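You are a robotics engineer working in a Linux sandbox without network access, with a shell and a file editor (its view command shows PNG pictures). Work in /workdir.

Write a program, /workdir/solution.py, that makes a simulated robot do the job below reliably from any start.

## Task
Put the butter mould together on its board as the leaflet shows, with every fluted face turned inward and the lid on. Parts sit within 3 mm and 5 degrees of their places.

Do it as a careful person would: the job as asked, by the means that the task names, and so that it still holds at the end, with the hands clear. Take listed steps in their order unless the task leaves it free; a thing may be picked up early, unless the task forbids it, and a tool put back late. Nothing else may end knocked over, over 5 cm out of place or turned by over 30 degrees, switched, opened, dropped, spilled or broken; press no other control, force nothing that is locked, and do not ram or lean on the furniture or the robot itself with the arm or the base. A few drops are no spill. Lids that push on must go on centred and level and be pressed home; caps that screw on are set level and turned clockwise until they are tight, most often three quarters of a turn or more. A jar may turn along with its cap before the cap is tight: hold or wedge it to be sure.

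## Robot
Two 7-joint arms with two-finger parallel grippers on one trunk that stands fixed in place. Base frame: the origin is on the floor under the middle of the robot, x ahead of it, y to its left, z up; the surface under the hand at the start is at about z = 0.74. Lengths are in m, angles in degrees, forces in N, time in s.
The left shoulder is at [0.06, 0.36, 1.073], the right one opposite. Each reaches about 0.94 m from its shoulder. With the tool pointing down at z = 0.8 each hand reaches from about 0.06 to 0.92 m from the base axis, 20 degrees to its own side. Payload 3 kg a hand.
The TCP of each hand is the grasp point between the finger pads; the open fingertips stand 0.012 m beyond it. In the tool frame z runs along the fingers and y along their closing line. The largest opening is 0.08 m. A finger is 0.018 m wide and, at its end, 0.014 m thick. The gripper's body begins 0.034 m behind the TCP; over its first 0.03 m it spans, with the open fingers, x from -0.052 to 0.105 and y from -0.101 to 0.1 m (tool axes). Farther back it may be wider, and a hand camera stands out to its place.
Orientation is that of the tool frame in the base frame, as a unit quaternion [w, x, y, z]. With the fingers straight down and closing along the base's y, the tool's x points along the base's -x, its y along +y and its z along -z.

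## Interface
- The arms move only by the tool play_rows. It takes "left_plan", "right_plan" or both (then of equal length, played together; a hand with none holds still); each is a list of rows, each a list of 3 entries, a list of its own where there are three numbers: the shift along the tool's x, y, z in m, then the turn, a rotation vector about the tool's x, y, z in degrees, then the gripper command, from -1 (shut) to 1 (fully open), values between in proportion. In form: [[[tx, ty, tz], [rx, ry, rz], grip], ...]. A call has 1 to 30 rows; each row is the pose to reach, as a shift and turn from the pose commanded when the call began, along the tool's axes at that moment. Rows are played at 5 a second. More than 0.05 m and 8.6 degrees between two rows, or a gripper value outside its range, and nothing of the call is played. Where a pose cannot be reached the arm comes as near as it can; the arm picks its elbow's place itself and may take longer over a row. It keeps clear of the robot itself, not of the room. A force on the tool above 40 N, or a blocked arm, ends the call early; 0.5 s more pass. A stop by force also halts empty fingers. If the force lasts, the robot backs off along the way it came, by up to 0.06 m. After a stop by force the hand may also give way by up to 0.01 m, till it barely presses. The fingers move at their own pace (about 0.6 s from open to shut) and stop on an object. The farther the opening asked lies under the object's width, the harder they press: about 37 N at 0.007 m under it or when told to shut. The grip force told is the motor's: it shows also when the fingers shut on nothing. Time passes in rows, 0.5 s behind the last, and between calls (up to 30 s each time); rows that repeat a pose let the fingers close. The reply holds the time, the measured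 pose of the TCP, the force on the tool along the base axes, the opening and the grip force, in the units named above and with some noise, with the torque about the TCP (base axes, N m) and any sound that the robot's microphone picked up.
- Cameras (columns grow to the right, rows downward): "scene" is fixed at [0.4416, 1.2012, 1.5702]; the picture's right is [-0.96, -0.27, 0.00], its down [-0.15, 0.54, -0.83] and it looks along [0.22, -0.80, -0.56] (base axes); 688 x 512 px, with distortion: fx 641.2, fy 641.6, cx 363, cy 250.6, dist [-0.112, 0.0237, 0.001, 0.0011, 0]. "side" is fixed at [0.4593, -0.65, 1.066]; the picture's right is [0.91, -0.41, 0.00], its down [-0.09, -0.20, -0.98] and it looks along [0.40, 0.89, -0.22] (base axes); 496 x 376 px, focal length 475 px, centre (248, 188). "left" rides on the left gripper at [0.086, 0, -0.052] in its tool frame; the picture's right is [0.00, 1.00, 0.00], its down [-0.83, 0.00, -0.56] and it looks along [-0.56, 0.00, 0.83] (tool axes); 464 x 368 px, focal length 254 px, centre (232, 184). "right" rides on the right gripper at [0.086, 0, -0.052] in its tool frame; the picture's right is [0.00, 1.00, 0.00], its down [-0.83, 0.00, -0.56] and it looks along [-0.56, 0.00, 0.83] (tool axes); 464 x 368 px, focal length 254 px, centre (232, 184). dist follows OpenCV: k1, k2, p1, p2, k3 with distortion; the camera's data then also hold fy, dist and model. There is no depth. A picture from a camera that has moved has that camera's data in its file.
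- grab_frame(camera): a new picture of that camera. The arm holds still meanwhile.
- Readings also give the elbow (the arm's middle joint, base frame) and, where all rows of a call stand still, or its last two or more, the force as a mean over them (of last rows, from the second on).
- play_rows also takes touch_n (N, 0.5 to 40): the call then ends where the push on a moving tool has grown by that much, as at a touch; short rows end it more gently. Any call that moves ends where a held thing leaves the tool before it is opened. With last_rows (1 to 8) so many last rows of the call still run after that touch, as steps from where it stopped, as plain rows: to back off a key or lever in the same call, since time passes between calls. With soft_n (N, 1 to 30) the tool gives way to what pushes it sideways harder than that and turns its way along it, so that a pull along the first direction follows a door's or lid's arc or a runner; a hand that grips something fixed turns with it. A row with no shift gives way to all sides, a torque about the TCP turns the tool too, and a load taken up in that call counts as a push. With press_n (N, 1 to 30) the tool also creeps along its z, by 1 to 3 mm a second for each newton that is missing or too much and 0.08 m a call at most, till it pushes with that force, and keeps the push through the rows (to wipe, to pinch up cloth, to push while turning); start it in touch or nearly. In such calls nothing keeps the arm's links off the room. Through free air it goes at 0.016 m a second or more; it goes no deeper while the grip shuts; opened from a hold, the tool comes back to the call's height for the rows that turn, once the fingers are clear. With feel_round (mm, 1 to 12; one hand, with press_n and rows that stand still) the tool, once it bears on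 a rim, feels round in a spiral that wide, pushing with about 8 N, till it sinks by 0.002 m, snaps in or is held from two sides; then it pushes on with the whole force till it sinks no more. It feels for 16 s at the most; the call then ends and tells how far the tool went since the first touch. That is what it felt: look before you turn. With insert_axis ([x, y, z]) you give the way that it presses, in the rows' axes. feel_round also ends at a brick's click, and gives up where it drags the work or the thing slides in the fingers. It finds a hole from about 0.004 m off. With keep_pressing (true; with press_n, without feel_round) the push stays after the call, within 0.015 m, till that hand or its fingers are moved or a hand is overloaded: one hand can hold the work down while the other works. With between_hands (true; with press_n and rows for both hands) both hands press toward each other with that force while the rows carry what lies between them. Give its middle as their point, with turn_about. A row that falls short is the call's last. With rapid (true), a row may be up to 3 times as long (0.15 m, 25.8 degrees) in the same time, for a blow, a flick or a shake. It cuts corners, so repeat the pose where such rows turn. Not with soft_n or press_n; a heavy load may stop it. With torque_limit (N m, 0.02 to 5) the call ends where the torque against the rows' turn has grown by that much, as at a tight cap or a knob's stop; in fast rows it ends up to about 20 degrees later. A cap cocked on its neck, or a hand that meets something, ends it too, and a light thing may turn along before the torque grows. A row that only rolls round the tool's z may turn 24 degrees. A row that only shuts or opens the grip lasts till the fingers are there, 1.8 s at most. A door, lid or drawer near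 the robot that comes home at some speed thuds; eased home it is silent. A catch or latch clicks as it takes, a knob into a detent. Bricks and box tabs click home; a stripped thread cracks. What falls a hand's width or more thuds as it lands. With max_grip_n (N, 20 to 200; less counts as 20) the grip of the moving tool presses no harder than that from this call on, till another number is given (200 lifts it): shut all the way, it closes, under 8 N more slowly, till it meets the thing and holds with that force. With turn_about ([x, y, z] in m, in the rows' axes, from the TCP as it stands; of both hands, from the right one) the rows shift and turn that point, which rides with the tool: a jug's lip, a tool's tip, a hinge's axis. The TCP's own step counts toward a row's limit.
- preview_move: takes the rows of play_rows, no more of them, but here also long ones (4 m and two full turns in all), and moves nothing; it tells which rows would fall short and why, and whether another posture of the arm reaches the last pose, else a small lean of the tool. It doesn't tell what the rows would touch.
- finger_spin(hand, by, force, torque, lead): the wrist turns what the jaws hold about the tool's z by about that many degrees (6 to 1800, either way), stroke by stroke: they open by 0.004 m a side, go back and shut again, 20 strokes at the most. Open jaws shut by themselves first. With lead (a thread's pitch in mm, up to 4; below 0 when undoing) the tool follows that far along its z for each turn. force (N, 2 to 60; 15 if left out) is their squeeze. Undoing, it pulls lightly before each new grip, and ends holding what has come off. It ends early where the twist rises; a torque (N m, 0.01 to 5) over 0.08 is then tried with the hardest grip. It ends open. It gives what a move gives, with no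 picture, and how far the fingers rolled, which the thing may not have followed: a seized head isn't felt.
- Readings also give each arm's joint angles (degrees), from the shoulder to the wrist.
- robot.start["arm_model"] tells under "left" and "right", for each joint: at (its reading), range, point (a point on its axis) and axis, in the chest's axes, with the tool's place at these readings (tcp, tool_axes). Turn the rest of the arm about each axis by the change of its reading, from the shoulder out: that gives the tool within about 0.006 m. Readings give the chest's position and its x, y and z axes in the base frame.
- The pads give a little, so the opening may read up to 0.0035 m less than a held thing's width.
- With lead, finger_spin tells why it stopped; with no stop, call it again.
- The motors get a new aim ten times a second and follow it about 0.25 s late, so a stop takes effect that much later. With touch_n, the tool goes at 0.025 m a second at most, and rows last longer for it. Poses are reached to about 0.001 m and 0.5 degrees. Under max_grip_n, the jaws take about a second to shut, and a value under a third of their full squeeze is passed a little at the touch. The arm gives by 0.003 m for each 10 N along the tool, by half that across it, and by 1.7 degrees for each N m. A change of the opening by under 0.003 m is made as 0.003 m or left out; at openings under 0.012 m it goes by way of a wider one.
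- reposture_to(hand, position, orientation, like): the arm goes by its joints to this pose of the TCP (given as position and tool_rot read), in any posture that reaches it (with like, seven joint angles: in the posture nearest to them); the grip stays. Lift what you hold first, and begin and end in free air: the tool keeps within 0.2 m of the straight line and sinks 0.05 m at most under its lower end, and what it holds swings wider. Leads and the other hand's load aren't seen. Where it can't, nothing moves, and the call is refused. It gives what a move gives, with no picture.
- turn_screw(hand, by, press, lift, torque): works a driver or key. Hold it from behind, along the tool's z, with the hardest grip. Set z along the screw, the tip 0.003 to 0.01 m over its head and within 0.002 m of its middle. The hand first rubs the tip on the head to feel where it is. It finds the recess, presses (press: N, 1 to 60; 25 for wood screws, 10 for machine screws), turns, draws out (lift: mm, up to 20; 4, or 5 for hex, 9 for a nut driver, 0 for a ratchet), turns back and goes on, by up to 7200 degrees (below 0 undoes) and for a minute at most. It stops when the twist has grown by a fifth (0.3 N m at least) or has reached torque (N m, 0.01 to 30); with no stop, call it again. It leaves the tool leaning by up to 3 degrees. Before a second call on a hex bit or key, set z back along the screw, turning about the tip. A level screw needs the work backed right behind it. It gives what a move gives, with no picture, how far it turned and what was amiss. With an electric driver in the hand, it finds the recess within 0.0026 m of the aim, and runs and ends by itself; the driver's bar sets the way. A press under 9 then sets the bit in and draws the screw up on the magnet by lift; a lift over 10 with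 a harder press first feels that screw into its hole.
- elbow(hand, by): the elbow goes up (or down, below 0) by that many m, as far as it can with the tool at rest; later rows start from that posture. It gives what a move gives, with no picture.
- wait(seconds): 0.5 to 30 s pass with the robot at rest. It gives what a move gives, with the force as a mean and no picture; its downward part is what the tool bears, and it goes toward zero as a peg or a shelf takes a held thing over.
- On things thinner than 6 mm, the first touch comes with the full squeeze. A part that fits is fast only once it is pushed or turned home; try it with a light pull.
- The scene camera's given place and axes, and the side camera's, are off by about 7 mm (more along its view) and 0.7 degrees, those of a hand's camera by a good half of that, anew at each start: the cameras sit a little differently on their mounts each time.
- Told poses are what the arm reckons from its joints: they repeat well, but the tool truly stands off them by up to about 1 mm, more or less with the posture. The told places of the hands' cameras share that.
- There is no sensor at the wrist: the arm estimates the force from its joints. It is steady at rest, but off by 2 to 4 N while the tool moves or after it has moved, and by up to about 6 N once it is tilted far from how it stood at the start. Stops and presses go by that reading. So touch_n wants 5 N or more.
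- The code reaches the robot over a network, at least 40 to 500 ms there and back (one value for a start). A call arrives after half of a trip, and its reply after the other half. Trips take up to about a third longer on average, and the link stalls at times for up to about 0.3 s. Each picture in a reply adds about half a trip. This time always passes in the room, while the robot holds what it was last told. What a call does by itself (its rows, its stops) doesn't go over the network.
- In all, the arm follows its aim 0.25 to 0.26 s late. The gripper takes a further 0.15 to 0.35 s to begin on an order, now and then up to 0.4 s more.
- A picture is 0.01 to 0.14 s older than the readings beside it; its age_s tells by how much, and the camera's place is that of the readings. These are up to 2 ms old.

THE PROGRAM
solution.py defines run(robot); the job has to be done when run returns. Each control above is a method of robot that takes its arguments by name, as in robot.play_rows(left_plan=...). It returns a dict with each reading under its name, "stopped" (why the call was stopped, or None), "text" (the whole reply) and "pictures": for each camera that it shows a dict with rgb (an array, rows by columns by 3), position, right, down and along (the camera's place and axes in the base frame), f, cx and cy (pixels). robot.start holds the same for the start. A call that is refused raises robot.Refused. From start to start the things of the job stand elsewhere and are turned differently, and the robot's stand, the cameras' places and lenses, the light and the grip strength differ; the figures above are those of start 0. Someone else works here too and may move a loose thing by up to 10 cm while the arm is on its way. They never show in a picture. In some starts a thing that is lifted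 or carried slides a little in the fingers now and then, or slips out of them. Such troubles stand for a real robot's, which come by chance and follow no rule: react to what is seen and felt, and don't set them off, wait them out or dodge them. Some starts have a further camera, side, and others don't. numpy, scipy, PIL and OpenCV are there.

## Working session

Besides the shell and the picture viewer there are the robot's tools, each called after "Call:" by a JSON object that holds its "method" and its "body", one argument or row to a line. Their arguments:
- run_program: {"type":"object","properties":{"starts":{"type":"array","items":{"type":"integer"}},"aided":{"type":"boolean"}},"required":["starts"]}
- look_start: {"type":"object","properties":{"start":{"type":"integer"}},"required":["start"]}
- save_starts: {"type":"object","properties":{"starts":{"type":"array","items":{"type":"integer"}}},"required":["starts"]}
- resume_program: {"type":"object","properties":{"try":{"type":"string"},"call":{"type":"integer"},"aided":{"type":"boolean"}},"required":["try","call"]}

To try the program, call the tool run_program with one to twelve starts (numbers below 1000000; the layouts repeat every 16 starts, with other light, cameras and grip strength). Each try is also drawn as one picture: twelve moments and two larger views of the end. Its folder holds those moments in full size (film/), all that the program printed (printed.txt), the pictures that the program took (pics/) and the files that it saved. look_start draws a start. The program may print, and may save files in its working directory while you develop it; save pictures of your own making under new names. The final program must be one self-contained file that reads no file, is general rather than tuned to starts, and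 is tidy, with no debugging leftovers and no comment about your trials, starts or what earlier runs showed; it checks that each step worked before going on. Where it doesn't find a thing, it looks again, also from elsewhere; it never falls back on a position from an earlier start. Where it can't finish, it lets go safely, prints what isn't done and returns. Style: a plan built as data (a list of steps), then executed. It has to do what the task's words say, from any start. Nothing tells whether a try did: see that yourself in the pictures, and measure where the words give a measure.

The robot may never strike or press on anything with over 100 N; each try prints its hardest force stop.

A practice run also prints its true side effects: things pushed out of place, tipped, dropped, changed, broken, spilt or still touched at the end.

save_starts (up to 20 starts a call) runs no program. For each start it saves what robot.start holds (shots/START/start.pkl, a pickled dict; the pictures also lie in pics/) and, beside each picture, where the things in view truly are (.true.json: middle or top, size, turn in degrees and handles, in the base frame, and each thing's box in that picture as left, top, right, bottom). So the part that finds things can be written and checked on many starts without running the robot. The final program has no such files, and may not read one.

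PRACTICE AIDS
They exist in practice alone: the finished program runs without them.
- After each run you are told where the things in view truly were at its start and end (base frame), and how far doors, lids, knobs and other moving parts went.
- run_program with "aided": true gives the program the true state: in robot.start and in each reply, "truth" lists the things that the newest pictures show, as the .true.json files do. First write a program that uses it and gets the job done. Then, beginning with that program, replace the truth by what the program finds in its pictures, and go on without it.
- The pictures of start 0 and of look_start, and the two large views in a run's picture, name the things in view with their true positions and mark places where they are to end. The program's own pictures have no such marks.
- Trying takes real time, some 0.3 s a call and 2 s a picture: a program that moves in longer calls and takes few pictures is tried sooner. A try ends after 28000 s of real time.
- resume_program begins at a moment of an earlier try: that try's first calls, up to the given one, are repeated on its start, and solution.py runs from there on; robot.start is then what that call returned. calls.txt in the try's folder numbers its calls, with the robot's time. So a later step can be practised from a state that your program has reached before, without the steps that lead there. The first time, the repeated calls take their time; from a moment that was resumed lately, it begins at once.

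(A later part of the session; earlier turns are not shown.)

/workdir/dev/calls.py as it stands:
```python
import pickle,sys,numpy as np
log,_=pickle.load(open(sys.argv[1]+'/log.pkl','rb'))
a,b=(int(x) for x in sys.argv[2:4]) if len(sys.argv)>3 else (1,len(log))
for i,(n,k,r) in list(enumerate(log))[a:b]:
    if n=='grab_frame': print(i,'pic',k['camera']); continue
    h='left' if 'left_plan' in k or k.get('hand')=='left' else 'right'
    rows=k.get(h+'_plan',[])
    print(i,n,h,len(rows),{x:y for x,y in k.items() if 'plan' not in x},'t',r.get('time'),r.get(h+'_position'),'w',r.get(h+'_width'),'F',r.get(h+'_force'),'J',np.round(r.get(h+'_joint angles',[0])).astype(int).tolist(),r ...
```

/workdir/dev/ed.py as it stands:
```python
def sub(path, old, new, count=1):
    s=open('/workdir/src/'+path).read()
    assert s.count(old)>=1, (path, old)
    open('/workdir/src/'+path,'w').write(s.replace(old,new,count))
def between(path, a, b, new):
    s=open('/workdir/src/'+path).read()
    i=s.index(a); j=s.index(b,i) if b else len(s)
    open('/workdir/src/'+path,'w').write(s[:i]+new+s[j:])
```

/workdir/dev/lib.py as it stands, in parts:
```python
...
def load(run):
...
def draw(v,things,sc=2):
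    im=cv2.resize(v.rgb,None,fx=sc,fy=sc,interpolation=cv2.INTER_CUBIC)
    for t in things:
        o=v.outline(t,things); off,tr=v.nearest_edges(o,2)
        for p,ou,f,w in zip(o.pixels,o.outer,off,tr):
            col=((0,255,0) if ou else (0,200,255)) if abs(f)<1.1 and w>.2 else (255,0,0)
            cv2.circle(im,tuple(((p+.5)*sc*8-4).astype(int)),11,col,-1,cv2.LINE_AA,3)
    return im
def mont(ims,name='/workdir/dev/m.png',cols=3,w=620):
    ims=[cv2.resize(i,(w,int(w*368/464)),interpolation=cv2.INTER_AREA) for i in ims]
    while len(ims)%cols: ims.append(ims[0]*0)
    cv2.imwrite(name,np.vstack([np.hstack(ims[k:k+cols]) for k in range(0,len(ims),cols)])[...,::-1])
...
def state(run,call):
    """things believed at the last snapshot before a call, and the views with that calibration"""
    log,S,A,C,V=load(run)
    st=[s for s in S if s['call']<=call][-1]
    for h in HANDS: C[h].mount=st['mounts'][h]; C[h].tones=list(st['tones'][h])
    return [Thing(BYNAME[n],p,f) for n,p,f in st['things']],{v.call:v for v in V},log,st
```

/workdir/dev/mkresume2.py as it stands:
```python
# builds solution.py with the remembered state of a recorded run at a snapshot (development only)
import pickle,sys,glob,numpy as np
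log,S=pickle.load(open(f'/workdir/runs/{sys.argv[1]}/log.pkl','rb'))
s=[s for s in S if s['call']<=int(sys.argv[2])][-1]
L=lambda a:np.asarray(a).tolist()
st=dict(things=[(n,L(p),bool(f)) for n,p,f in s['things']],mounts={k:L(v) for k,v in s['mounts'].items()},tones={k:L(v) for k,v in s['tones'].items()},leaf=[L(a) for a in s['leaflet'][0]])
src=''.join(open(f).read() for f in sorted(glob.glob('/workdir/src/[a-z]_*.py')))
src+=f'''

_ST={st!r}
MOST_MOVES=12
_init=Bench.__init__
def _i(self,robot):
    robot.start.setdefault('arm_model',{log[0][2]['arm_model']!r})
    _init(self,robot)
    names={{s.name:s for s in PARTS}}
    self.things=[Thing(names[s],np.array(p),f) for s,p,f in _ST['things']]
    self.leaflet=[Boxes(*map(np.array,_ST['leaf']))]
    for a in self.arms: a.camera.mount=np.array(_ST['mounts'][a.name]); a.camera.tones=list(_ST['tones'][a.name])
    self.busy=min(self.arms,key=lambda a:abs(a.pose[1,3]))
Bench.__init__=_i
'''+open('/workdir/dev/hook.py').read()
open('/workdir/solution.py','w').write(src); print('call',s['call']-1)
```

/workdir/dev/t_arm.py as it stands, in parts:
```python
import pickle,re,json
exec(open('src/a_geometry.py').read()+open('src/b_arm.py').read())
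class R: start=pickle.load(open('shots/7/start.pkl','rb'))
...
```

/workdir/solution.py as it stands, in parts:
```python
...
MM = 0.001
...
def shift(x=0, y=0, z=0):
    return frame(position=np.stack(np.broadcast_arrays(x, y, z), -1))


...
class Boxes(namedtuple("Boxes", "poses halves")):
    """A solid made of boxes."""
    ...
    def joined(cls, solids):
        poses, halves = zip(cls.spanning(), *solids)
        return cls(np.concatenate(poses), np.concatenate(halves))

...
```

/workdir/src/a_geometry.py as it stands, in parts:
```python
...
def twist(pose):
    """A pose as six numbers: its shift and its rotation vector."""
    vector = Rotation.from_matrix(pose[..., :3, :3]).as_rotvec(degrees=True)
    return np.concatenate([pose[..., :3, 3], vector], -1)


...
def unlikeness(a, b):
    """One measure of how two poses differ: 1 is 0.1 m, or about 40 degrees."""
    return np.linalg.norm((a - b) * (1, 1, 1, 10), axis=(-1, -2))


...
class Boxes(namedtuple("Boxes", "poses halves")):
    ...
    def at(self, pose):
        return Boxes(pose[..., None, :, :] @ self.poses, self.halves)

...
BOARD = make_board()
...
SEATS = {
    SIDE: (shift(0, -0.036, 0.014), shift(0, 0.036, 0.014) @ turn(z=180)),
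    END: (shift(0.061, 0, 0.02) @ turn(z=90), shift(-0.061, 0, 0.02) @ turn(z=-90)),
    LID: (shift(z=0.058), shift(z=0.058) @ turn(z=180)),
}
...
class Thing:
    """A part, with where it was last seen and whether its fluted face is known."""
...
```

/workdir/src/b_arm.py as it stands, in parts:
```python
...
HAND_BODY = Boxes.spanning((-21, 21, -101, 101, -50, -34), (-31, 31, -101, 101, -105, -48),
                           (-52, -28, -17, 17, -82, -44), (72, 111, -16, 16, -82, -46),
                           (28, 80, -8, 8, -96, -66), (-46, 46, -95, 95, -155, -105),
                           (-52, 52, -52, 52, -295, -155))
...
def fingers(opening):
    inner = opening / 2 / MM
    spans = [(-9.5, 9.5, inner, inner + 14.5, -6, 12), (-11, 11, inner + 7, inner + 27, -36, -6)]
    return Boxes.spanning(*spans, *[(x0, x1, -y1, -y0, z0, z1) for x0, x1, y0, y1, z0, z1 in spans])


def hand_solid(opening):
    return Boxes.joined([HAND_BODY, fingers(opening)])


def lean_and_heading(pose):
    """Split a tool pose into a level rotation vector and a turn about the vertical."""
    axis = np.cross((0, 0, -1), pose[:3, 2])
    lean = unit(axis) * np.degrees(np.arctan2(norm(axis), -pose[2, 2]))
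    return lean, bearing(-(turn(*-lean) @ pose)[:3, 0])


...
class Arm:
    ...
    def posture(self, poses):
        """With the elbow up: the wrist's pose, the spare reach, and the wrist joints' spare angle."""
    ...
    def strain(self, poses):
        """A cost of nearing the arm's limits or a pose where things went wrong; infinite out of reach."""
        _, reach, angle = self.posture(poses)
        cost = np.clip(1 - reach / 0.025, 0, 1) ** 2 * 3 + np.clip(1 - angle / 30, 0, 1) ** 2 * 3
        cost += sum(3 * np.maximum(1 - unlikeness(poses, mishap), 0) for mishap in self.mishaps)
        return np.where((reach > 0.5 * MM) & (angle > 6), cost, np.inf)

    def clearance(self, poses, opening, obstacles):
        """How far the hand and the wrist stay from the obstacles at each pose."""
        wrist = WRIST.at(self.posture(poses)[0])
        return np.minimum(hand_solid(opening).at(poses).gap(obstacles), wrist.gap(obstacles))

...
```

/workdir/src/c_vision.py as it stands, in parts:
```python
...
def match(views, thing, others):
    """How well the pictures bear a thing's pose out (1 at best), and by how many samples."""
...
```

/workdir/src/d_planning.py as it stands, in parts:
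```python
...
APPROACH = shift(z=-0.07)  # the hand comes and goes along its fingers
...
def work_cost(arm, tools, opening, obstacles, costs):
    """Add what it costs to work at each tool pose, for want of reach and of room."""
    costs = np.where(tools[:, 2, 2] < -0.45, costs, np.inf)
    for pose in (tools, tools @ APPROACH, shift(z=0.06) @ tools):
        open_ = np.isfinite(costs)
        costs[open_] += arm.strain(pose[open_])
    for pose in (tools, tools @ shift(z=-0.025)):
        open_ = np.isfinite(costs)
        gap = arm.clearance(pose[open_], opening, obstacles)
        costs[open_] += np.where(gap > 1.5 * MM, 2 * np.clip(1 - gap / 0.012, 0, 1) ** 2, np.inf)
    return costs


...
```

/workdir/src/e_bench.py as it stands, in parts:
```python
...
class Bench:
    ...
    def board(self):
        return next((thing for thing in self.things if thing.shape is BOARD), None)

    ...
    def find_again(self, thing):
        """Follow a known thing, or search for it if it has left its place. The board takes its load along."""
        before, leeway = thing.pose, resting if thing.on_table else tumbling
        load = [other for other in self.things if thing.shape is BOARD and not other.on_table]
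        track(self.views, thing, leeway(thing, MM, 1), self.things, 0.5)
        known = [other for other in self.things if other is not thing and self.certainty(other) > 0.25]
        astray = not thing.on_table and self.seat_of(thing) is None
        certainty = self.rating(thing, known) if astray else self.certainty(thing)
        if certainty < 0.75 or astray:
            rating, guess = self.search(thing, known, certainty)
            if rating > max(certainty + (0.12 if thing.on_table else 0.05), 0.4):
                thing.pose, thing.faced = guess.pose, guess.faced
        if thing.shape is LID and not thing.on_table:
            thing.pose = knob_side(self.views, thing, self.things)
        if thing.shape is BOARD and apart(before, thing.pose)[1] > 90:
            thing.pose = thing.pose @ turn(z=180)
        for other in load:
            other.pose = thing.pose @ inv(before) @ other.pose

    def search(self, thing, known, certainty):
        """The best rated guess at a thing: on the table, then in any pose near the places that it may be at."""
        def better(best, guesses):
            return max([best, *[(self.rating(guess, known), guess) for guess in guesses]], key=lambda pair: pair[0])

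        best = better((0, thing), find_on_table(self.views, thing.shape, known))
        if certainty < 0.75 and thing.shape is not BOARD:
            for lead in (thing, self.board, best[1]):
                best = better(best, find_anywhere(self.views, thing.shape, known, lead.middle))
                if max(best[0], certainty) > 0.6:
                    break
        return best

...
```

```bash
cd /workdir; cat > dev/x.py <<'E'
exec(open('/workdir/dev/lib.py').read())
things,V,log,st=state('runs/022_start73',38)
print(list(V))
for t in things: print(t.shape.name,twist(t.pose),t.middle,[round(match([v],t,things)[0],2) for c,v in V.items() if c<42],match([v for c,v in V.items() if c<33],t,things))
E
OMP_NUM_THREADS=1 python3 dev/x.py; cat /tmp/m1.txt
```

```text
[3, 5, 8, 11, 13, 16, 18, 20, 23, 26, 28, 31, 33, 36, 39, 41, 47, 49, 52, 55, 57, 60, 63, 66, 68, 72, 74, 77, 80, 82, 85, 88, 91, 94, 97, 99, 102, 105, 107, 110, 112, 114, 118, 125, 127, 129, 133, 135, 141, 143, 145, 149, 151, 153, 161, 164, 166, 170, 172, 174, 181, 184, 189, 194, 197, 200, 202, 205, 209, 211, 215, 217, 219, 221, 227]
board [  0.568   0.032   0.74   -0.     -0.    149.83 ] [0.568 0.032 0.75 ] [np.float64(0.89), np.float64(0.78), np.float64(0.74), np.float64(0.98), np.float64(0.66), np.float64(0.81), np.float64(0.85), np.float64(0.72), np.float64(0.74), np.float64(0.8), np.float64(0.72), np.float64(0.72), np.float64(0.0), np.float64(0.0), np.float64(0.0), np.float64(0.0)] (np.float64(0.7621079342276899), np.int64(2779))
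lid [ 0.904  0.343  0.74   0.     0.    25.532] [0.904 0.343 0.749] [np.float64(0.0), np.float64(0.0), np.float64(1.0), np.float64(0.98), np.float64(1.0), np.float64(0.94), np.float64(0.88), np.float64(0.0), np.float64(1.0), np.float64(0.0), np.float64(0.0), np.float64(0.96), np.float64(0.0), np.float64(0.0), np.float64(0.0), np.float64(0.0)] (np.float64(0.9512195121951219), np.int64(369))
long side [ 0.655  0.36   0.74   0.     0.    61.437] [0.655 0.36  0.767] [np.float64(0.0), np.float64(0.67), np.float64(0.0), np.float64(0.99), np.float64(0.99), np.float64(1.0), np.float64(0.97), np.float64(0.97), np.float64(1.0), np.float64(1.0), np.float64(1.0), np.float64(0.94), np.float64(0.0), np.float64(0.0), np.float64(0.0), np.float64(0.0)] (np.float64(0.9783403327666134), np.int64(664))
long side [   0.734   -0.546    0.798   -0.536 -176.82    14.773] [ 0.733 -0.551  0.771] [np.float64(0.79), np.float64(0.0), np.float64(0.0), np.float64(0.0), np.float64(0.0), np.float64(0.0), np.float64(0.0), np.float64(0.0), np.float64(0.0), np.float64(0.67), np.float64(0.0), np.float64(0.0), np.float64(0.12), np.float64(-1.89), np.float64(0.33), np.float64(0.66)] (np.float64(0.7142381295145557), np.int64(179))
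short end [ 0.923  0.132  0.74   0.    -0.    56.227] [0.923 0.132 0.764] [np.float64(0.0), np.float64(0.97), np.float64(1.0), np.float64(0.99), np.float64(0.92), np.float64(0.96), np.float64(0.98), np.float64(1.0), np.float64(0.83), np.float64(0.87), np.float64(0.98), np.float64(0.98), np.float64(0.0), np.float64(0.0), np.float64(0.0), np.float64(0.0)] (np.float64(0.9629930518139368), np.int64(609))
short end [ 0.765  0.286  0.74   0.     0.    87.408] [0.765 0.286 0.764] [np.float64(0.0), np.float64(0.9), np.float64(0.93), np.float64(0.99), np.float64(0.97), np.float64(0.97), np.float64(0.98), np.float64(0.98), np.float64(1.0), np.float64(0.95), np.float64(0.85), np.float64(0.98), np.float64(0.0), np.float64(0.0), np.float64(0.0), np.float64(0.0)] (np.float64(0.9591289994595557), np.int64(571))
done
```

```bash
cd /workdir; cat > /tmp/e.py <<'E'
exec(open('/workdir/dev/ed.py').read())
sub('e_bench.py','''        """The best rated guess at a thing: on the table, then in any pose near the places that it may be at."""''',
'''        """The best rated guess at a thing: on the table, in a seat, or in any pose near its likely places."""''')
sub('e_bench.py','''        if certainty < 0.75 and thing.shape is not BOARD:
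            for lead in (thing, self.board, best[1]):
''','''        if certainty < 0.75 and thing.shape is not BOARD:
            leads = filter(None, (thing, self.board, best[1]))
            best = better(best, [Thing(thing.shape, self.board.pose @ seat) for seat in SEATS[thing.shape] if self.board])
            for lead in leads:
''')
E
python3 /tmp/e.py; grep -n "self.board" src/e_bench.py
```

```text
33:        for seat in SEATS.get(thing.shape, ()) if self.board else ():
34:            ideal = Thing(thing.shape, self.board.pose @ seat)
147:            leads = filter(None, (thing, self.board, best[1]))
148:            best = better(best, [Thing(thing.shape, self.board.pose @ seat) for seat in SEATS[thing.shape] if self.board])
180:        members = [self.board, *self.seated()]
181:        mould, before = merged(members), self.board.pose
```

```bash
cd /workdir; cat > /tmp/e.py <<'E'
exec(open('/workdir/dev/ed.py').read())
between('e_bench.py','        if certainty < 0.75 and thing.shape is not BOARD:\n            leads','                best = better(best, find_anywhere','''        if certainty < 0.75 and self.board not in (None, thing):
            leads = thing, self.board, best[1]
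            best = better(best, [Thing(thing.shape, self.board.pose @ seat) for seat in SEATS[thing.shape]])
            for lead in leads:
''')
sub('e_bench.py','''                thing.pose, thing.faced = guess.pose, guess.faced
''','''                thing.faced = guess.faced or thing.faced and unlikeness(guess.pose, thing.pose) < 0.1
                thing.pose = guess.pose
''')
E
python3 /tmp/e.py; python3 dev/mkresume2.py 021_start73 33
```

```text
call 28
```

Call:
{"method": "resume_program", "body": {
  "try": "021_start73",
  "call": 33,
  "aided": true
}}

```text
start 73: the program ran to its end; ended at 562 s after 178 calls; force stops 0; side effects: none; picture: runs/023_start73/film.png
truly, at the start (base frame, m): mould board middle [0.682, 0.093, 0.75], turned -38.0 degrees; long mould side middle [0.656, 0.359, 0.767], turned -118.0 degrees; long mould side middle [0.694, -0.139, 0.767], turned 90.0 degrees; short mould end middle [0.924, 0.132, 0.764], turned -124.0 degrees; short mould end middle [0.765, 0.286, 0.764], turned 88.0 degrees; mould lid middle [0.905, 0.343, 0.764], turned -154.0 degrees
truly, at the end (base frame, m): mould board middle [0.568, 0.033, 0.75], turned -30.0 degrees; long mould side middle [0.587, 0.064, 0.781], turned -30.0 degrees; long mould side middle [0.55, 0.002, 0.781], turned 150.0 degrees; short mould end middle [0.515, 0.064, 0.784], turned 60.0 degrees; short mould end middle [0.621, 0.002, 0.784], turned -121.0 degrees; mould lid middle [0.569, 0.031, 0.822], turned -31.0 degrees; seal middle [0.71, -0.83, 0.747], turned -90.0 degrees
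[17]L:long/up@41/0 [32]L:long/up/0 [49]L:short/up/0 [68]L:short/up/14 Looking again: the short end slipped out of the left hand.
[93]L:short/flat/46 Looking again: the short end is not where it was.
[115]L:short/flat/32 >table [130]L:short/end/8 [152]L:lid/up/2 
RESULT OK [2.2 1. ]
```

```bash
cd /workdir; python3 dev/mkresume2.py 021_start80 190
```

```text
call 189
```

Call:
{"method": "resume_program", "body": {
  "try": "021_start80",
  "call": 189,
  "aided": true
}}

```text
start 80: the program ran to its end; ended at 1255 s after 294 calls; force stops 0; side effects: none; picture: runs/024_start80/film.png
truly, at the start (base frame, m): mould board middle [0.73, 0.197, 0.75], turned -179.0 degrees; long mould side middle [0.674, 0.385, 0.767], turned -95.0 degrees; long mould side middle [0.768, -0.098, 0.767], turned 47.0 degrees; short mould end middle [0.897, 0.047, 0.764], turned -149.0 degrees; short mould end middle [0.74, 0.055, 0.764], turned -130.0 degrees; mould lid middle [0.804, 0.472, 0.764], turned -99.0 degrees
truly, at the end (base frame, m): mould board middle [0.727, 0.2, 0.75], turned -180.0 degrees; long mould side middle [0.727, 0.164, 0.781], turned -180.0 degrees; long mould side middle [0.727, 0.236, 0.781], turned 0.0 degrees; short mould end middle [0.882, -0.009, 0.746], turned -169.0 degrees; short mould end middle [0.665, 0.2, 0.784], turned 90.0 degrees; mould lid middle [0.804, 0.472, 0.764], turned -99.0 degrees; seal middle [0.71, -0.78, 0.747], turned -90.0 degrees
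[16]R:long/flat@18/41 >table Looking again: the long side is not seen in the fingers.
[47]L:long/end/24 >table (slid 5mm 0deg) [65]L:long/up/0 [82]L:short/flat/32 >table [95]L:short/end/11 Looking again: the left hand touched something on its way to the short end.
[120]L:short/end/17 Looking again: the left hand touched something on its way to the short end.
[144]L:short/end/22 Looking again: the left hand touched something on its way to the short end.
[168]L:short/end/27 Looking again: the left hand touched something on its way to the short end.
[192]L:short/end/33 Looking again: the left hand touched something on its way to the short end.
[217]L:short/end/38 Looking again: the left hand touched something on its way to the short end.
[241]L:short/end/43 Looking again: the left hand touched something on its way to the short end.
[265]L:short/end/48 Not done: lap the second short end over the sides.
Not done: put the lid on.

RESULT BAD [288.6  81. ]
```

```bash
cd /workdir; python3 dev/calls.py runs/024_start80 82 128 | cut -c1-200; cat > dev/x.py <<'E'
exec(open('/workdir/dev/lib.py').read())
things,V,log,st=state('runs/024_start80',121)
print([c for c in V if 80<c<130])
for t in things: print(t.shape.name,twist(t.pose),t.middle)
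cs=[c for c in V if 94<c<128]
mont([draw(V[c],things) for c in [cs[0],cs[1],cs[3],cs[5],cs[-2],cs[-1]]],cols=3,w=600)
E
OMP_NUM_THREADS=1 python3 dev/x.py
```

```text
82 play_rows left 19 {} t 745.2 [0.7138, -0.0156, 0.8081] w 0.08 F [-0.1, -0.7, -1.0] J [46, 60, -12, 70, -42, 58, -65]  
83 pic left
84 play_rows left 20 {'touch_n': 10} t 749.8 [0.7465, 0.0219, 0.757] w 0.08 F [-1.9, -0.4, -2.0] J [42, 67, -13, 65, -42, 53, -66]  
85 pic left
86 play_rows left 4 {} t 751.9 [0.7464, 0.0215, 0.7566] w 0.0475 F [-1.1, 0.0, -3.4] J [42, 68, -13, 65, -42, 54, -66]  
87 play_rows left 2 {} t 752.8 [0.7463, 0.0218, 0.7717] w 0.0475 F [0.2, -0.1, -4.4] J [42, 65, -13, 67, -42, 54, -66]  
88 play_rows left 22 {} t 757.8 [0.6512, 0.0563, 0.83] w 0.0475 F [0.6, -1.5, -1.9] J [40, 38, -12, 102, -5, 38, 3]  
89 play_rows left 22 {} t 762.8 [0.6881, 0.014, 0.8405] w 0.0475 F [0.1, 1.5, -4.4] J [-7, 50, 40, 109, 16, -2, -58]  
90 play_rows left 4 {} t 764.1 [0.6949, 0.0099, 0.8365] w 0.0475 F [1.1, 0.2, -3.0] J [-12, 55, 45, 108, 12, -4, -64]  
91 pic left
92 play_rows left 10 {'touch_n': 6} t 767.1 [0.6946, 0.0094, 0.816] w 0.0475 F [0.9, 2.5, 1.2] J [-11, 58, 44, 107, 11, -6, -65]  
93 play_rows left 4 {} t 768.7 [0.6945, 0.0098, 0.8144] w 0.0594 F [1.4, 1.2, -1.8] J [-11, 58, 44, 107, 10, -7, -65]  
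94 play_rows left 6 {} t 770.4 [0.6694, 0.052, 0.8641] w 0.0594 F [1.1, 1.0, -3.6] J [-22, 50, 50, 119, 10, -6, -65]  
95 play_rows left 22 {} t 776.0 [0.6202, 0.5799, 1.0505] w 0.0424 F [-0.6, -0.6, -0.9] J [-42, 11, 22, 108, -5, 62, -18]  
96 play_rows left 22 {} t 781.0 [0.715, 0.1662, 0.8872] w 0.0424 F [0.2, 1.9, -1.5] J [-25, 57, 47, 81, -1, 69, -84]  
97 play_rows left 11 {} t 783.8 [0.7413, 0.0552, 0.8456] w 0.0424 F [-1.0, 0.6, 2.7] J [-12, 76, 51, 56, -2, 74, -106]  
98 pic left
99 play_rows left 19 {'touch_n': 10} t 785.5 [0.7396, 0.0496, 0.8418] w 0.0424 F [0.3, -0.8, -1.8] J [-11, 75, 50, 57, -3, 72, -106] stopped in row 5 (left hand): the force on the tool changed by as m
100 play_rows left 17 {'touch_n': 10} t 786.6 [0.7399, 0.05, 0.8435] w 0.0424 F [-0.8, -0.2, -2.7] J [-11, 76, 50, 57, -3, 73, -106] stopped in row 3 (left hand): the force on the tool changed by as m
101 play_rows left 4 {} t 788.2 [0.7397, 0.0496, 0.8438] w 0.0544 F [-1.8, -0.5, -2.9] J [-11, 76, 50, 57, -2, 73, -106]  
102 play_rows left 6 {} t 789.9 [0.7657, 0.0954, 0.8898] w 0.0544 F [-0.4, 0.3, -3.0] J [-11, 76, 50, 46, -2, 83, -106]  
103 play_rows left 22 {} t 795.3 [0.6497, 0.4786, 1.0154] w 0.08 F [0.8, -1.0, -2.5] J [-40, 18, 29, 104, 0, 67, -36]  
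104 play_rows left 8 {} t 797.5 [0.6205, 0.5801, 1.0502] w 0.08 F [0.2, -0.9, -1.6] J [-42, 11, 22, 109, -5, 61, -18]  
105 play_rows left 13 {} t 800.6 [0.7005, 0.4205, 1.0397] w 0.08 F [-1.1, -0.9, 0.0] J [-26, 28, 30, 86, -23, 82, -32]  
106 pic left
107 play_rows left 19 {} t 805.1 [0.7895, 0.2498, 1.0393] w 0.08 F [0.5, 0.6, -1.1] J [-16, 41, 40, 72, -36, 74, -94]  
108 pic left
109 play_rows left 22 {} t 810.2 [0.6681, 0.0909, 1.0392] w 0.08 F [-2.1, 0.4, -1.2] J [-1, 35, 33, 76, -12, 86, 23]  
110 play_rows left 4 {} t 811.6 [0.6601, 0.0798, 1.0404] w 0.08 F [-0.5, 0.3, -2.8] J [1, 35, 32, 76, -10, 87, 32]  
111 pic left
112 play_rows left 20 {} t 816.2 [0.6212, 0.5802, 1.0487] w 0.08 F [2.3, 0.4, -1.5] J [-34, 11, 13, 108, -3, 61, -19]  
113 play_rows right 13 {} t 819.4 [0.6997, -0.4205, 1.0404] w 0.0798 F [-0.2, -1.3, 1.3] J [-5, 25, 4, 87, -12, 80, -39]  
114 pic right
115 play_rows right 19 {} t 823.9 [0.7903, -0.2492, 1.0405] w 0.0798 F [-0.7, -1.5, 0.6] J [-2, 36, 18, 74, -21, 70, -101]  
116 pic right
117 play_rows right 22 {} t 828.9 [0.6686, -0.0912, 1.0391] w 0.0798 F [1.5, -1.6, 1.1] J [17, 32, 8, 77, 0, 85, 16]  
118 play_rows right 4 {} t 830.3 [0.66, -0.0803, 1.0405] w 0.0798 F [1.1, 0.4, 1.8] J [18, 32, 8, 76, 2, 86, 24]  
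119 pic right
120 play_rows right 20 {} t 839.4 [0.6205, -0.5798, 1.0478] w 0.0798 F [0.0, -0.2, 2.2] J [-12, 11, -10, 108, 2, 62, -23]  
121 play_rows left 22 {} t 844.7 [0.7141, 0.1653, 0.8872] w 0.042 F [0.5, 1.3, -1.2] J [-23, 54, 42, 81, 4, 68, -87]  
122 play_rows left 11 {} t 847.5 [0.7408, 0.0559, 0.8454] w 0.042 F [-2.0, 1.3, 2.5] J [-10, 74, 47, 56, 2, 74, -107]  
123 pic left
124 play_rows left 19 {'touch_n': 10} t 849.2 [0.7392, 0.0497, 0.8423] w 0.042 F [-0.9, 0.0, -0.9] J [-10, 74, 46, 58, 1, 72, -107] stopped in row 5 (left hand): the force on the tool changed by as mu
125 play_rows left 17 {'touch_n': 10} t 850.3 [0.7394, 0.0502, 0.8438] w 0.042 F [-0.4, -0.5, -2.0] J [-10, 74, 47, 57, 2, 73, -107] stopped in row 3 (left hand): the force on the tool changed by as m
126 play_rows left 4 {} t 852.0 [0.7394, 0.0503, 0.8437] w 0.054 F [-0.1, -0.8, -2.1] J [-10, 74, 47, 57, 2, 73, -107]  
127 play_rows left 5 {} t 853.6 [0.7655, 0.0966, 0.8899] w 0.054 F [-0.5, -1.5, -4.5] J [-10, 74, 46, 47, 2, 83, -107]  
[81, 83, 85, 91, 98, 106, 108, 111, 114, 116, 119, 123]
board [ 0.727  0.2    0.74  -0.     0.     0.161] [0.727 0.2   0.75 ]
lid [ 0.803  0.473  0.74   0.     0.    81.067] [0.803 0.473 0.749]
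long side [   0.726    0.236    0.755   -0.47    -0.893 -179.693] [0.726 0.236 0.782]
long side [ 0.726  0.165  0.754 -0.026  0.027  0.304] [0.726 0.165 0.781]
short end [ 0.877  0.015  0.746 89.707  8.514  8.514] [ 0.881 -0.009  0.746]
short end [  0.679  -0.012   0.796 -23.529  87.749  23.529] [0.7   0.    0.796]
```

View /workdir/dev/m.png

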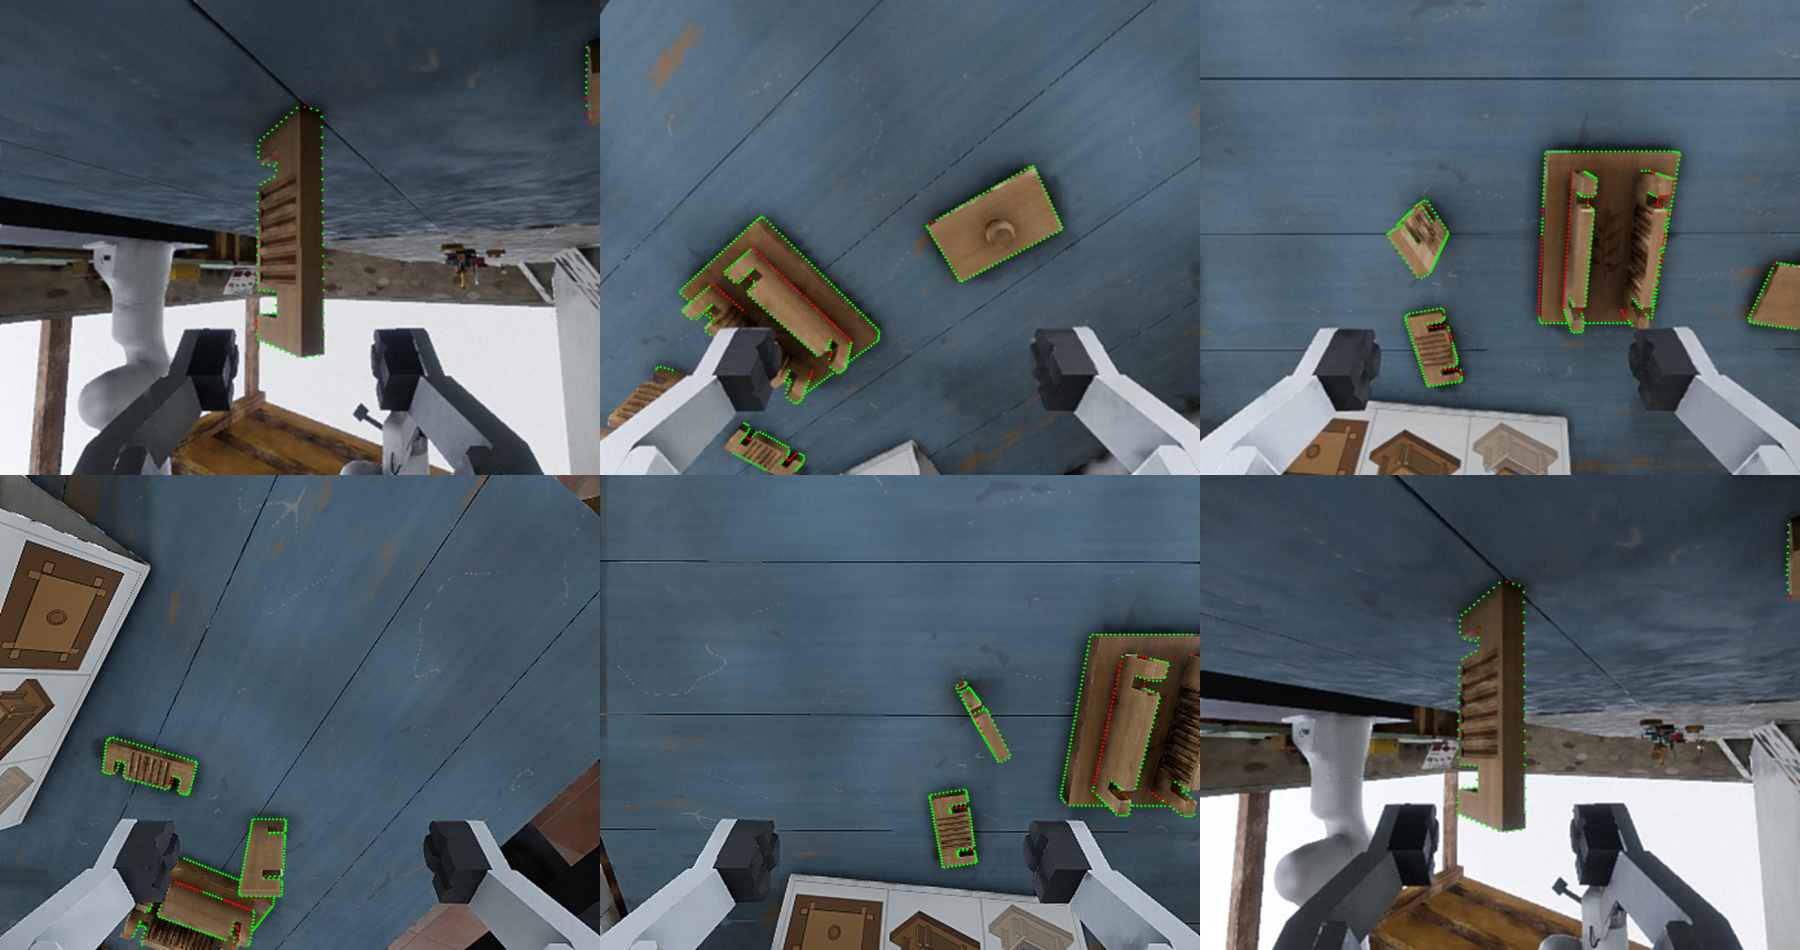

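```bash
cd /workdir; cat > /tmp/e.py <<'E'
exec(open('/workdir/dev/ed.py').read())
between('b_arm.py','def hand_solid(opening):','def lean_and_heading','''def hand_solid(opening, sweep):
    """The room that the hand takes up, with the last stretch of its way along its fingers."""
    poses, halves = Boxes.joined([HAND_BODY, fingers(opening)])
    return Boxes(poses @ shift(z=-sweep / 2), halves + (0, 0, sweep / 2))


''')
sub('b_arm.py','def clearance(self, poses, opening, obstacles):','def clearance(self, poses, opening, obstacles, sweep=0):')
sub('b_arm.py','hand_solid(opening).at','hand_solid(opening, sweep).at')
between('b_arm.py','        """A cost of nearing','    def clearance','''        """A cost of nearing the arm's limits or poses where things went wrong; infinite if it is too much."""
        _, reach, angle = self.posture(poses)
        mishaps = sum(np.maximum(1 - unlikeness(poses, mishap), 0) for mishap in self.mishaps)
        cost = np.clip(1 - reach / 0.025, 0, 1) ** 2 + np.clip(1 - angle / 30, 0, 1) ** 2 + mishaps
        return np.where((reach > 0.5 * MM) & (angle > 6) & (mishaps < 2.2), 3 * cost, np.inf)

''')
between('d_planning.py','    for pose in (tools, tools @ shift(z=-0.025)):','    return costs\n','''    open_ = np.isfinite(costs)
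    gap = arm.clearance(tools[open_], opening, obstacles, sweep=-APPROACH[2, 3])
    costs[open_] += np.where(gap > 1.5 * MM, 3 * np.clip(1 - gap / 0.012, 0, 1) ** 2, np.inf)
''')
E
python3 /tmp/e.py; grep -n hand_solid src/*.py dev/*.py | head; (OMP_NUM_THREADS=1 timeout 570 python3 dev/mock.py 0 120 1 > /tmp/m1.txt 2>&1 &); python3 dev/mkresume2.py 021_start80 190; sed -i 's/^MOST_MOVES=12/MOST_MOVES=20/' solution.py
```

```text
src/b_arm.py:20:def hand_solid(opening, sweep):
src/b_arm.py:118:        return np.minimum(hand_solid(opening, sweep).at(poses).gap(obstacles), wrist.gap(obstacles))
call 189
```

Call:
{"method": "resume_program", "body": {
  "try": "021_start80",
  "call": 189,
  "aided": true
}}

```text
start 80: the program ran to its end; ended at 1169 s after 265 calls; force stops 0; side effects: none; picture: runs/025_start80/film.png
truly, at the start (base frame, m): mould board middle [0.73, 0.197, 0.75], turned -179.0 degrees; long mould side middle [0.674, 0.385, 0.767], turned -95.0 degrees; long mould side middle [0.768, -0.098, 0.767], turned 47.0 degrees; short mould end middle [0.897, 0.047, 0.764], turned -149.0 degrees; short mould end middle [0.74, 0.055, 0.764], turned -130.0 degrees; mould lid middle [0.804, 0.472, 0.764], turned -99.0 degrees
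truly, at the end (base frame, m): mould board middle [0.727, 0.2, 0.75], turned -179.0 degrees; long mould side middle [0.727, 0.164, 0.781], turned -179.0 degrees; long mould side middle [0.726, 0.236, 0.781], turned 1.0 degrees; short mould end middle [0.787, 0.201, 0.784], turned -89.0 degrees; short mould end middle [0.665, 0.2, 0.784], turned 91.0 degrees; mould lid middle [0.726, 0.2, 0.822], turned 1.0 degrees; seal middle [0.71, -0.78, 0.747], turned -90.0 degrees
[16]L:long/flat@18/41 >table [29]R:long/end/19 >table [45]L:long/up/0 [65]L:short/flat/31 >table [78]L:short/end/9 (slid 18mm 0deg) Looking again: the short end did not go into its seat.
[126]L:short/up/1 [146]R:short/flat/43 >table Looking again: the short end slipped out of the right hand.
[174]R:short/flat/41 >table [189]R:short/end/20 >table Looking again: the short end is not seen in the fingers.
[223]L:short/up/0 [242]L:lid/up/0 
RESULT OK [1.5 0. ]
```

```bash
cd /workdir; python3 dev/calls.py runs/025_start80 82 108 | cut -c1-170; python3 dev/calls.py runs/025_start80 192 206 | cut -c1-170; python3 dev/calls.py runs/024_start80 18 30 | cut -c1-170; cat /tmp/m1.txt
```

```text
82 pic left
83 play_rows left 4 {} t 739.0 [0.6645, 0.0089, 0.7989] w 0.0115 F [-0.8, 1.0, -2.4] J [-15, 85, 64, 63, -22, 78, -106]  
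84 play_rows left 2 {} t 739.9 [0.6643, 0.0089, 0.8131] w 0.0115 F [-1.2, -0.5, -1.8] J [-16, 84, 65, 64, -21, 78, -105]  
85 play_rows left 22 {} t 745.0 [0.6651, 0.1106, 0.8603] w 0.0115 F [0.5, -1.5, -2.8] J [-28, 54, 51, 98, 2, 52, -7]  
86 play_rows left 7 {} t 747.0 [0.6645, 0.1407, 0.8699] w 0.0115 F [0.8, -1.7, -2.4] J [-29, 46, 46, 104, 12, 46, 18]  
87 pic left
88 play_rows left 10 {} t 749.9 [0.6652, 0.1861, 0.8596] w 0.0115 F [0.0, -0.7, -2.8] J [-28, 40, 40, 110, 24, 41, 46]  
89 pic left
90 play_rows left 11 {} t 753.0 [0.6651, 0.218, 0.854] w 0.0115 F [0.8, 0.3, -3.1] J [-28, 38, 37, 113, 32, 38, 67]  
91 pic left
92 play_rows left 2 {} t 754.3 [0.6646, 0.219, 0.8465] w 0.0115 F [0.5, -0.9, -2.2] J [-28, 38, 36, 113, 32, 37, 67]  
93 play_rows left 14 {'touch_n': 10} t 756.2 [0.6652, 0.2181, 0.8301] w 0.0115 F [0.3, -0.1, -1.0] J [-27, 40, 35, 112, 31, 36, 66] stopped in row 7 (left hand): the forc
94 play_rows left 10 {'touch_n': 10} t 757.3 [0.6645, 0.2188, 0.8293] w 0.0115 F [1.8, 2.5, -2.5] J [-27, 41, 36, 112, 32, 36, 65] stopped in row 3 (left hand): the force
95 play_rows left 2 {} t 758.3 [0.6639, 0.2185, 0.8548] w 0.0115 F [0.2, -1.0, -4.5] J [-28, 37, 36, 113, 33, 38, 66]  
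96 play_rows left 4 {} t 759.6 [0.6643, 0.2185, 0.8544] w 0.0115 F [2.0, -0.9, -2.0] J [-28, 37, 36, 113, 32, 38, 66]  
97 pic left
98 play_rows left 2 {} t 760.9 [0.6645, 0.2177, 0.8465] w 0.0115 F [-0.1, 0.0, -1.9] J [-27, 38, 36, 113, 32, 37, 66]  
99 play_rows left 14 {'touch_n': 10} t 763.0 [0.6652, 0.218, 0.8268] w 0.0115 F [0.6, 1.0, -2.6] J [-26, 40, 35, 112, 32, 35, 65] stopped in row 8 (left hand): the force 
100 play_rows left 9 {'touch_n': 10} t 764.1 [0.6639, 0.2179, 0.826] w 0.0115 F [2.0, 0.0, -2.8] J [-26, 40, 35, 112, 32, 36, 65] stopped in row 3 (left hand): the force 
101 play_rows left 2 {} t 765.0 [0.664, 0.2179, 0.8547] w 0.0115 F [-1.0, 0.2, -3.1] J [-27, 37, 35, 113, 33, 38, 66]  
102 play_rows left 1 {} t 765.8 [0.6638, 0.2178, 0.8837] w 0.0115 F [0.8, -1.2, -4.8] J [-28, 33, 36, 114, 34, 41, 68]  
103 play_rows left 13 {} t 769.0 [0.541, 0.116, 0.8136] w 0.0115 F [0.8, 2.3, -4.2] J [-41, 64, 72, 135, 59, -29, 57]  
104 play_rows left 17 {'touch_n': 6} t 771.4 [0.5412, 0.1152, 0.7821] w 0.0115 F [0.5, 0.5, -3.9] J [-39, 66, 66, 136, 48, -28, 65] stopped in row 9 (left hand): the forc
105 play_rows left 10 {'touch_n': 6} t 772.4 [0.5406, 0.1164, 0.7821] w 0.0115 F [0.9, 0.1, -1.6] J [-39, 66, 66, 136, 48, -28, 65] stopped in row 2 (left hand): the forc
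106 play_rows left 4 {} t 774.1 [0.5406, 0.1164, 0.7821] w 0.0235 F [0.5, 0.6, -3.3] J [-39, 66, 66, 136, 48, -28, 65]  
107 play_rows left 5 {} t 775.7 [0.5179, 0.1558, 0.8359] w 0.0235 F [0.1, 0.4, -1.9] J [-50, 55, 74, 145, 54, -23, 66]  
192 play_rows right 2 {} t 1017.0 [0.7019, 0.0501, 0.8916] w 0.0422 F [0.3, -1.5, -0.3] J [32, 41, 1, 94, -66, 23, 89]  
193 pic right
194 play_rows right 18 {'touch_n': 10} t 1021.3 [0.7444, 0.0495, 0.8371] w 0.0422 F [0.3, 0.0, 1.7] J [30, 52, 1, 82, -64, 22, 86]  
195 pic right
196 play_rows right 4 {} t 1023.1 [0.7443, 0.0496, 0.8371] w 0.0118 F [0.4, 0.2, 1.6] J [30, 52, 1, 82, -64, 22, 86]  
197 play_rows right 2 {} t 1024.1 [0.7449, 0.0498, 0.8521] w 0.0118 F [1.3, 0.8, 1.0] J [28, 51, 3, 82, -64, 23, 85]  
198 play_rows right 22 {} t 1029.0 [0.6128, 0.0503, 0.8105] w 0.0107 F [-0.4, 1.1, -0.6] J [40, 41, -2, 104, -99, 26, 2]  
199 play_rows right 11 {} t 1031.8 [0.5581, 0.0494, 0.7869] w 0.0107 F [0.5, -0.1, 0.9] J [48, 39, -6, 111, -107, 30, -37]  
200 pic right
201 play_rows right 1 {} t 1032.9 [0.5585, 0.0495, 0.8169] w 0.0107 F [-0.6, 0.3, -0.6] J [48, 35, -6, 113, -104, 30, -40]  
202 play_rows right 13 {} t 1036.1 [0.5633, 0.0713, 0.8077] w 0.0107 F [-0.2, -1.2, 0.3] J [50, 43, 0, 101, -70, 53, -47]  
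203 play_rows right 16 {'touch_n': 6} t 1039.2 [0.5636, 0.072, 0.7616] w 0.0107 F [1.2, -0.1, 3.0] J [50, 49, -1, 97, -72, 52, -44] stopped in row 13 (right hand): the fo
204 play_rows right 5 {'touch_n': 6} t 1040.2 [0.5634, 0.0711, 0.7612] w 0.0107 F [1.1, 0.4, 1.1] J [50, 49, -1, 97, -72, 52, -44] stopped in row 2 (right hand): the forc
205 play_rows right 4 {} t 1041.8 [0.5634, 0.071, 0.7612] w 0.0229 F [1.2, 0.1, 0.7] J [50, 49, -1, 97, -72, 52, -44]  
18 play_rows right 20 {} t 585.4 [0.6413, 0.0686, 0.8041] w 0.0796 F [1.4, -1.7, 1.4] J [50, 48, -9, 95, -92, 42, -44]  
19 pic right
20 play_rows right 20 {'touch_n': 10} t 590.0 [0.7001, 0.0554, 0.7694] w 0.0796 F [-1.9, -1.3, 1.3] J [46, 58, -9, 83, -92, 38, -47]  
21 pic right
22 play_rows right 4 {} t 591.9 [0.7, 0.0555, 0.7693] w 0.0538 F [-1.2, -0.9, 0.9] J [46, 58, -9, 83, -92, 38, -47]  
23 play_rows right 2 {} t 592.8 [0.6996, 0.0553, 0.7838] w 0.0538 F [1.0, 0.2, -1.0] J [46, 56, -9, 84, -91, 38, -48]  
24 play_rows right 20 {} t 597.4 [0.61, 0.0002, 0.893] w 0.0538 F [2.1, 0.5, 0.7] J [7, 53, 33, 71, -9, 88, -143]  
25 pic right
26 play_rows right 1 {} t 598.8 [0.6093, -0.0004, 0.9235] w 0.0538 F [1.0, -1.4, 2.3] J [7, 51, 34, 70, -9, 90, -142]  
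27 play_rows right 18 {} t 603.3 [0.5053, -0.0591, 0.9136] w 0.0538 F [-0.5, -1.4, 1.4] J [-13, 18, 41, 128, 27, 44, -114]  
28 play_rows right 22 {'touch_n': 6} t 605.7 [0.5066, -0.0586, 0.8797] w 0.0538 F [0.1, -1.1, 2.6] J [-11, 22, 39, 128, 25, 40, -114] stopped in row 9 (right hand): the f
29 play_rows right 22 {'touch_n': 6} t 606.7 [0.5056, -0.0595, 0.8796] w 0.0538 F [0.7, -1.0, 2.5] J [-12, 22, 40, 128, 26, 39, -115] stopped in row 2 (right hand): the f
done
```

```bash
cd /workdir; cat > dev/x.py <<'E'
exec(open('/workdir/dev/lib.py').read())
ims=[]
for run,cs in (('025_start80',(87,91,97,200)),('024_start80',(21,25))):
    log,S,A,C,V=load('runs/'+run)
    for c in cs:
        im=V[c].rgb.copy(); cv2.putText(im,str(c),(5,25),0,.8,(255,255,0),2); ims.append(im)
mont(ims,cols=3,w=560)
E
OMP_NUM_THREADS=1 python3 dev/x.py
```

```text
Traceback (most recent call last):
  File "/workdir/dev/x.py", line 6, in <module>
    im=V[c].rgb.copy(); cv2.putText(im,str(c),(5,25),0,.8,(255,255,0),2); ims.append(im)
       ~^^^
IndexError: list index out of range
```

View /workdir/dev/m.png

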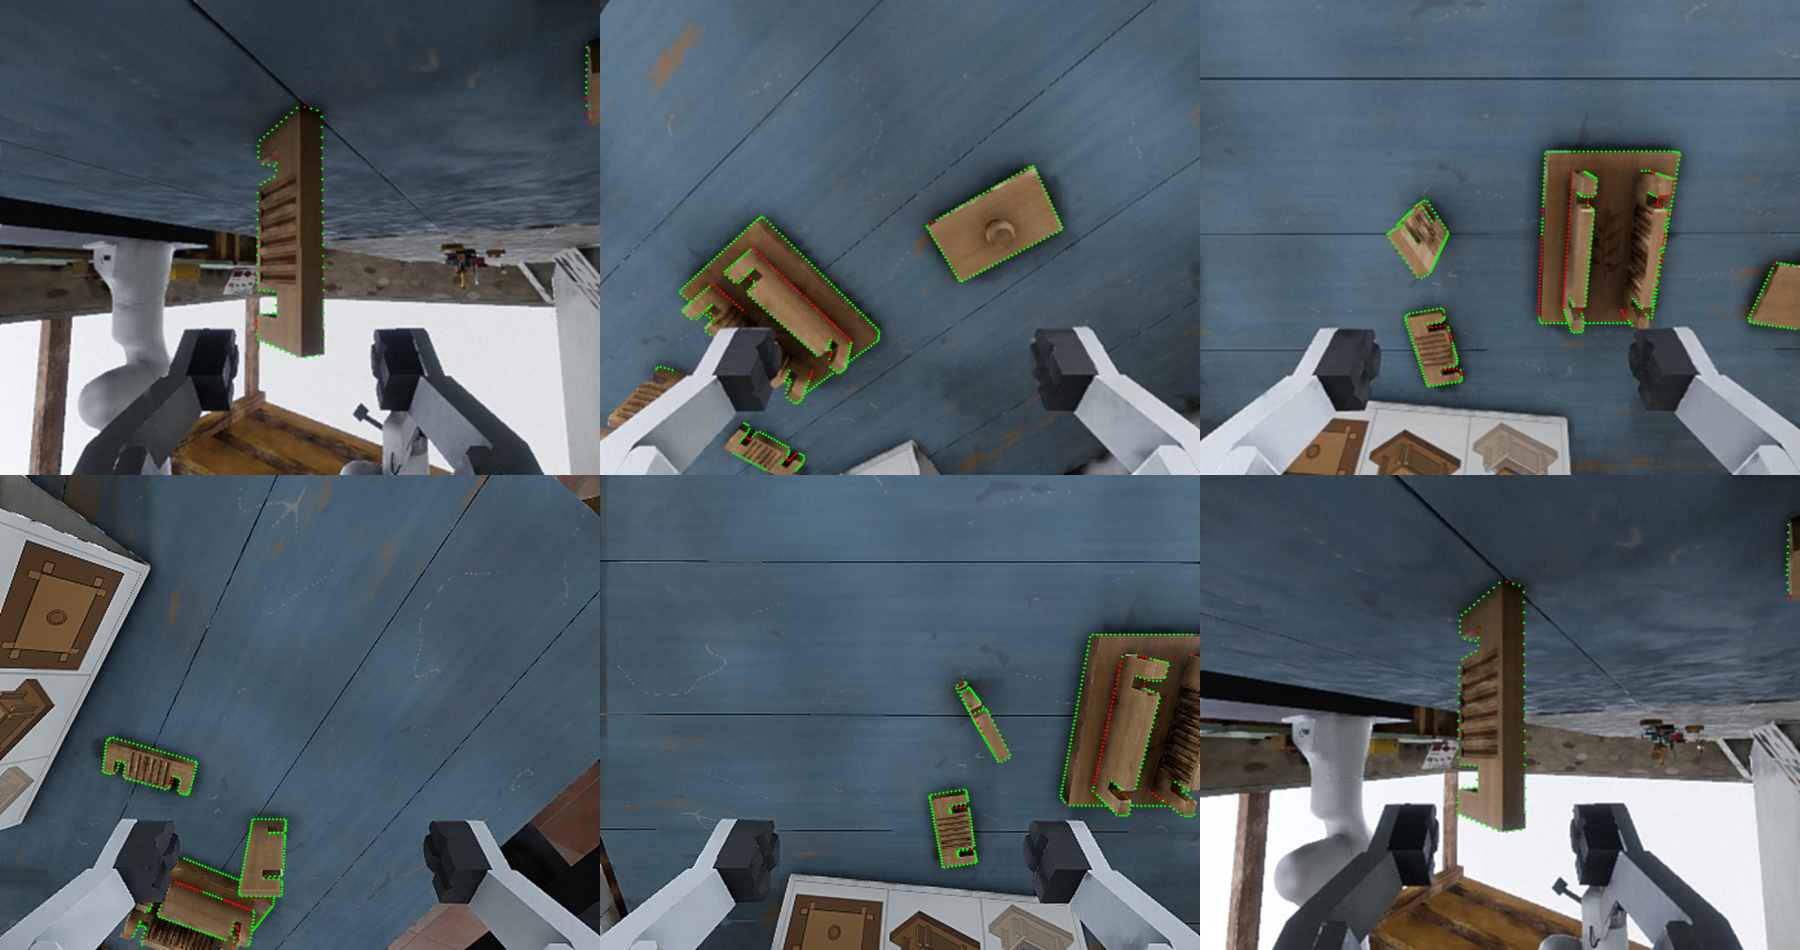

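```bash
cd /workdir; sed -i "s/    for c in cs:/    V={v.call:v for v in V}\n    for c in cs:/" dev/x.py; OMP_NUM_THREADS=1 python3 dev/x.py
```

```text
(no output)
```

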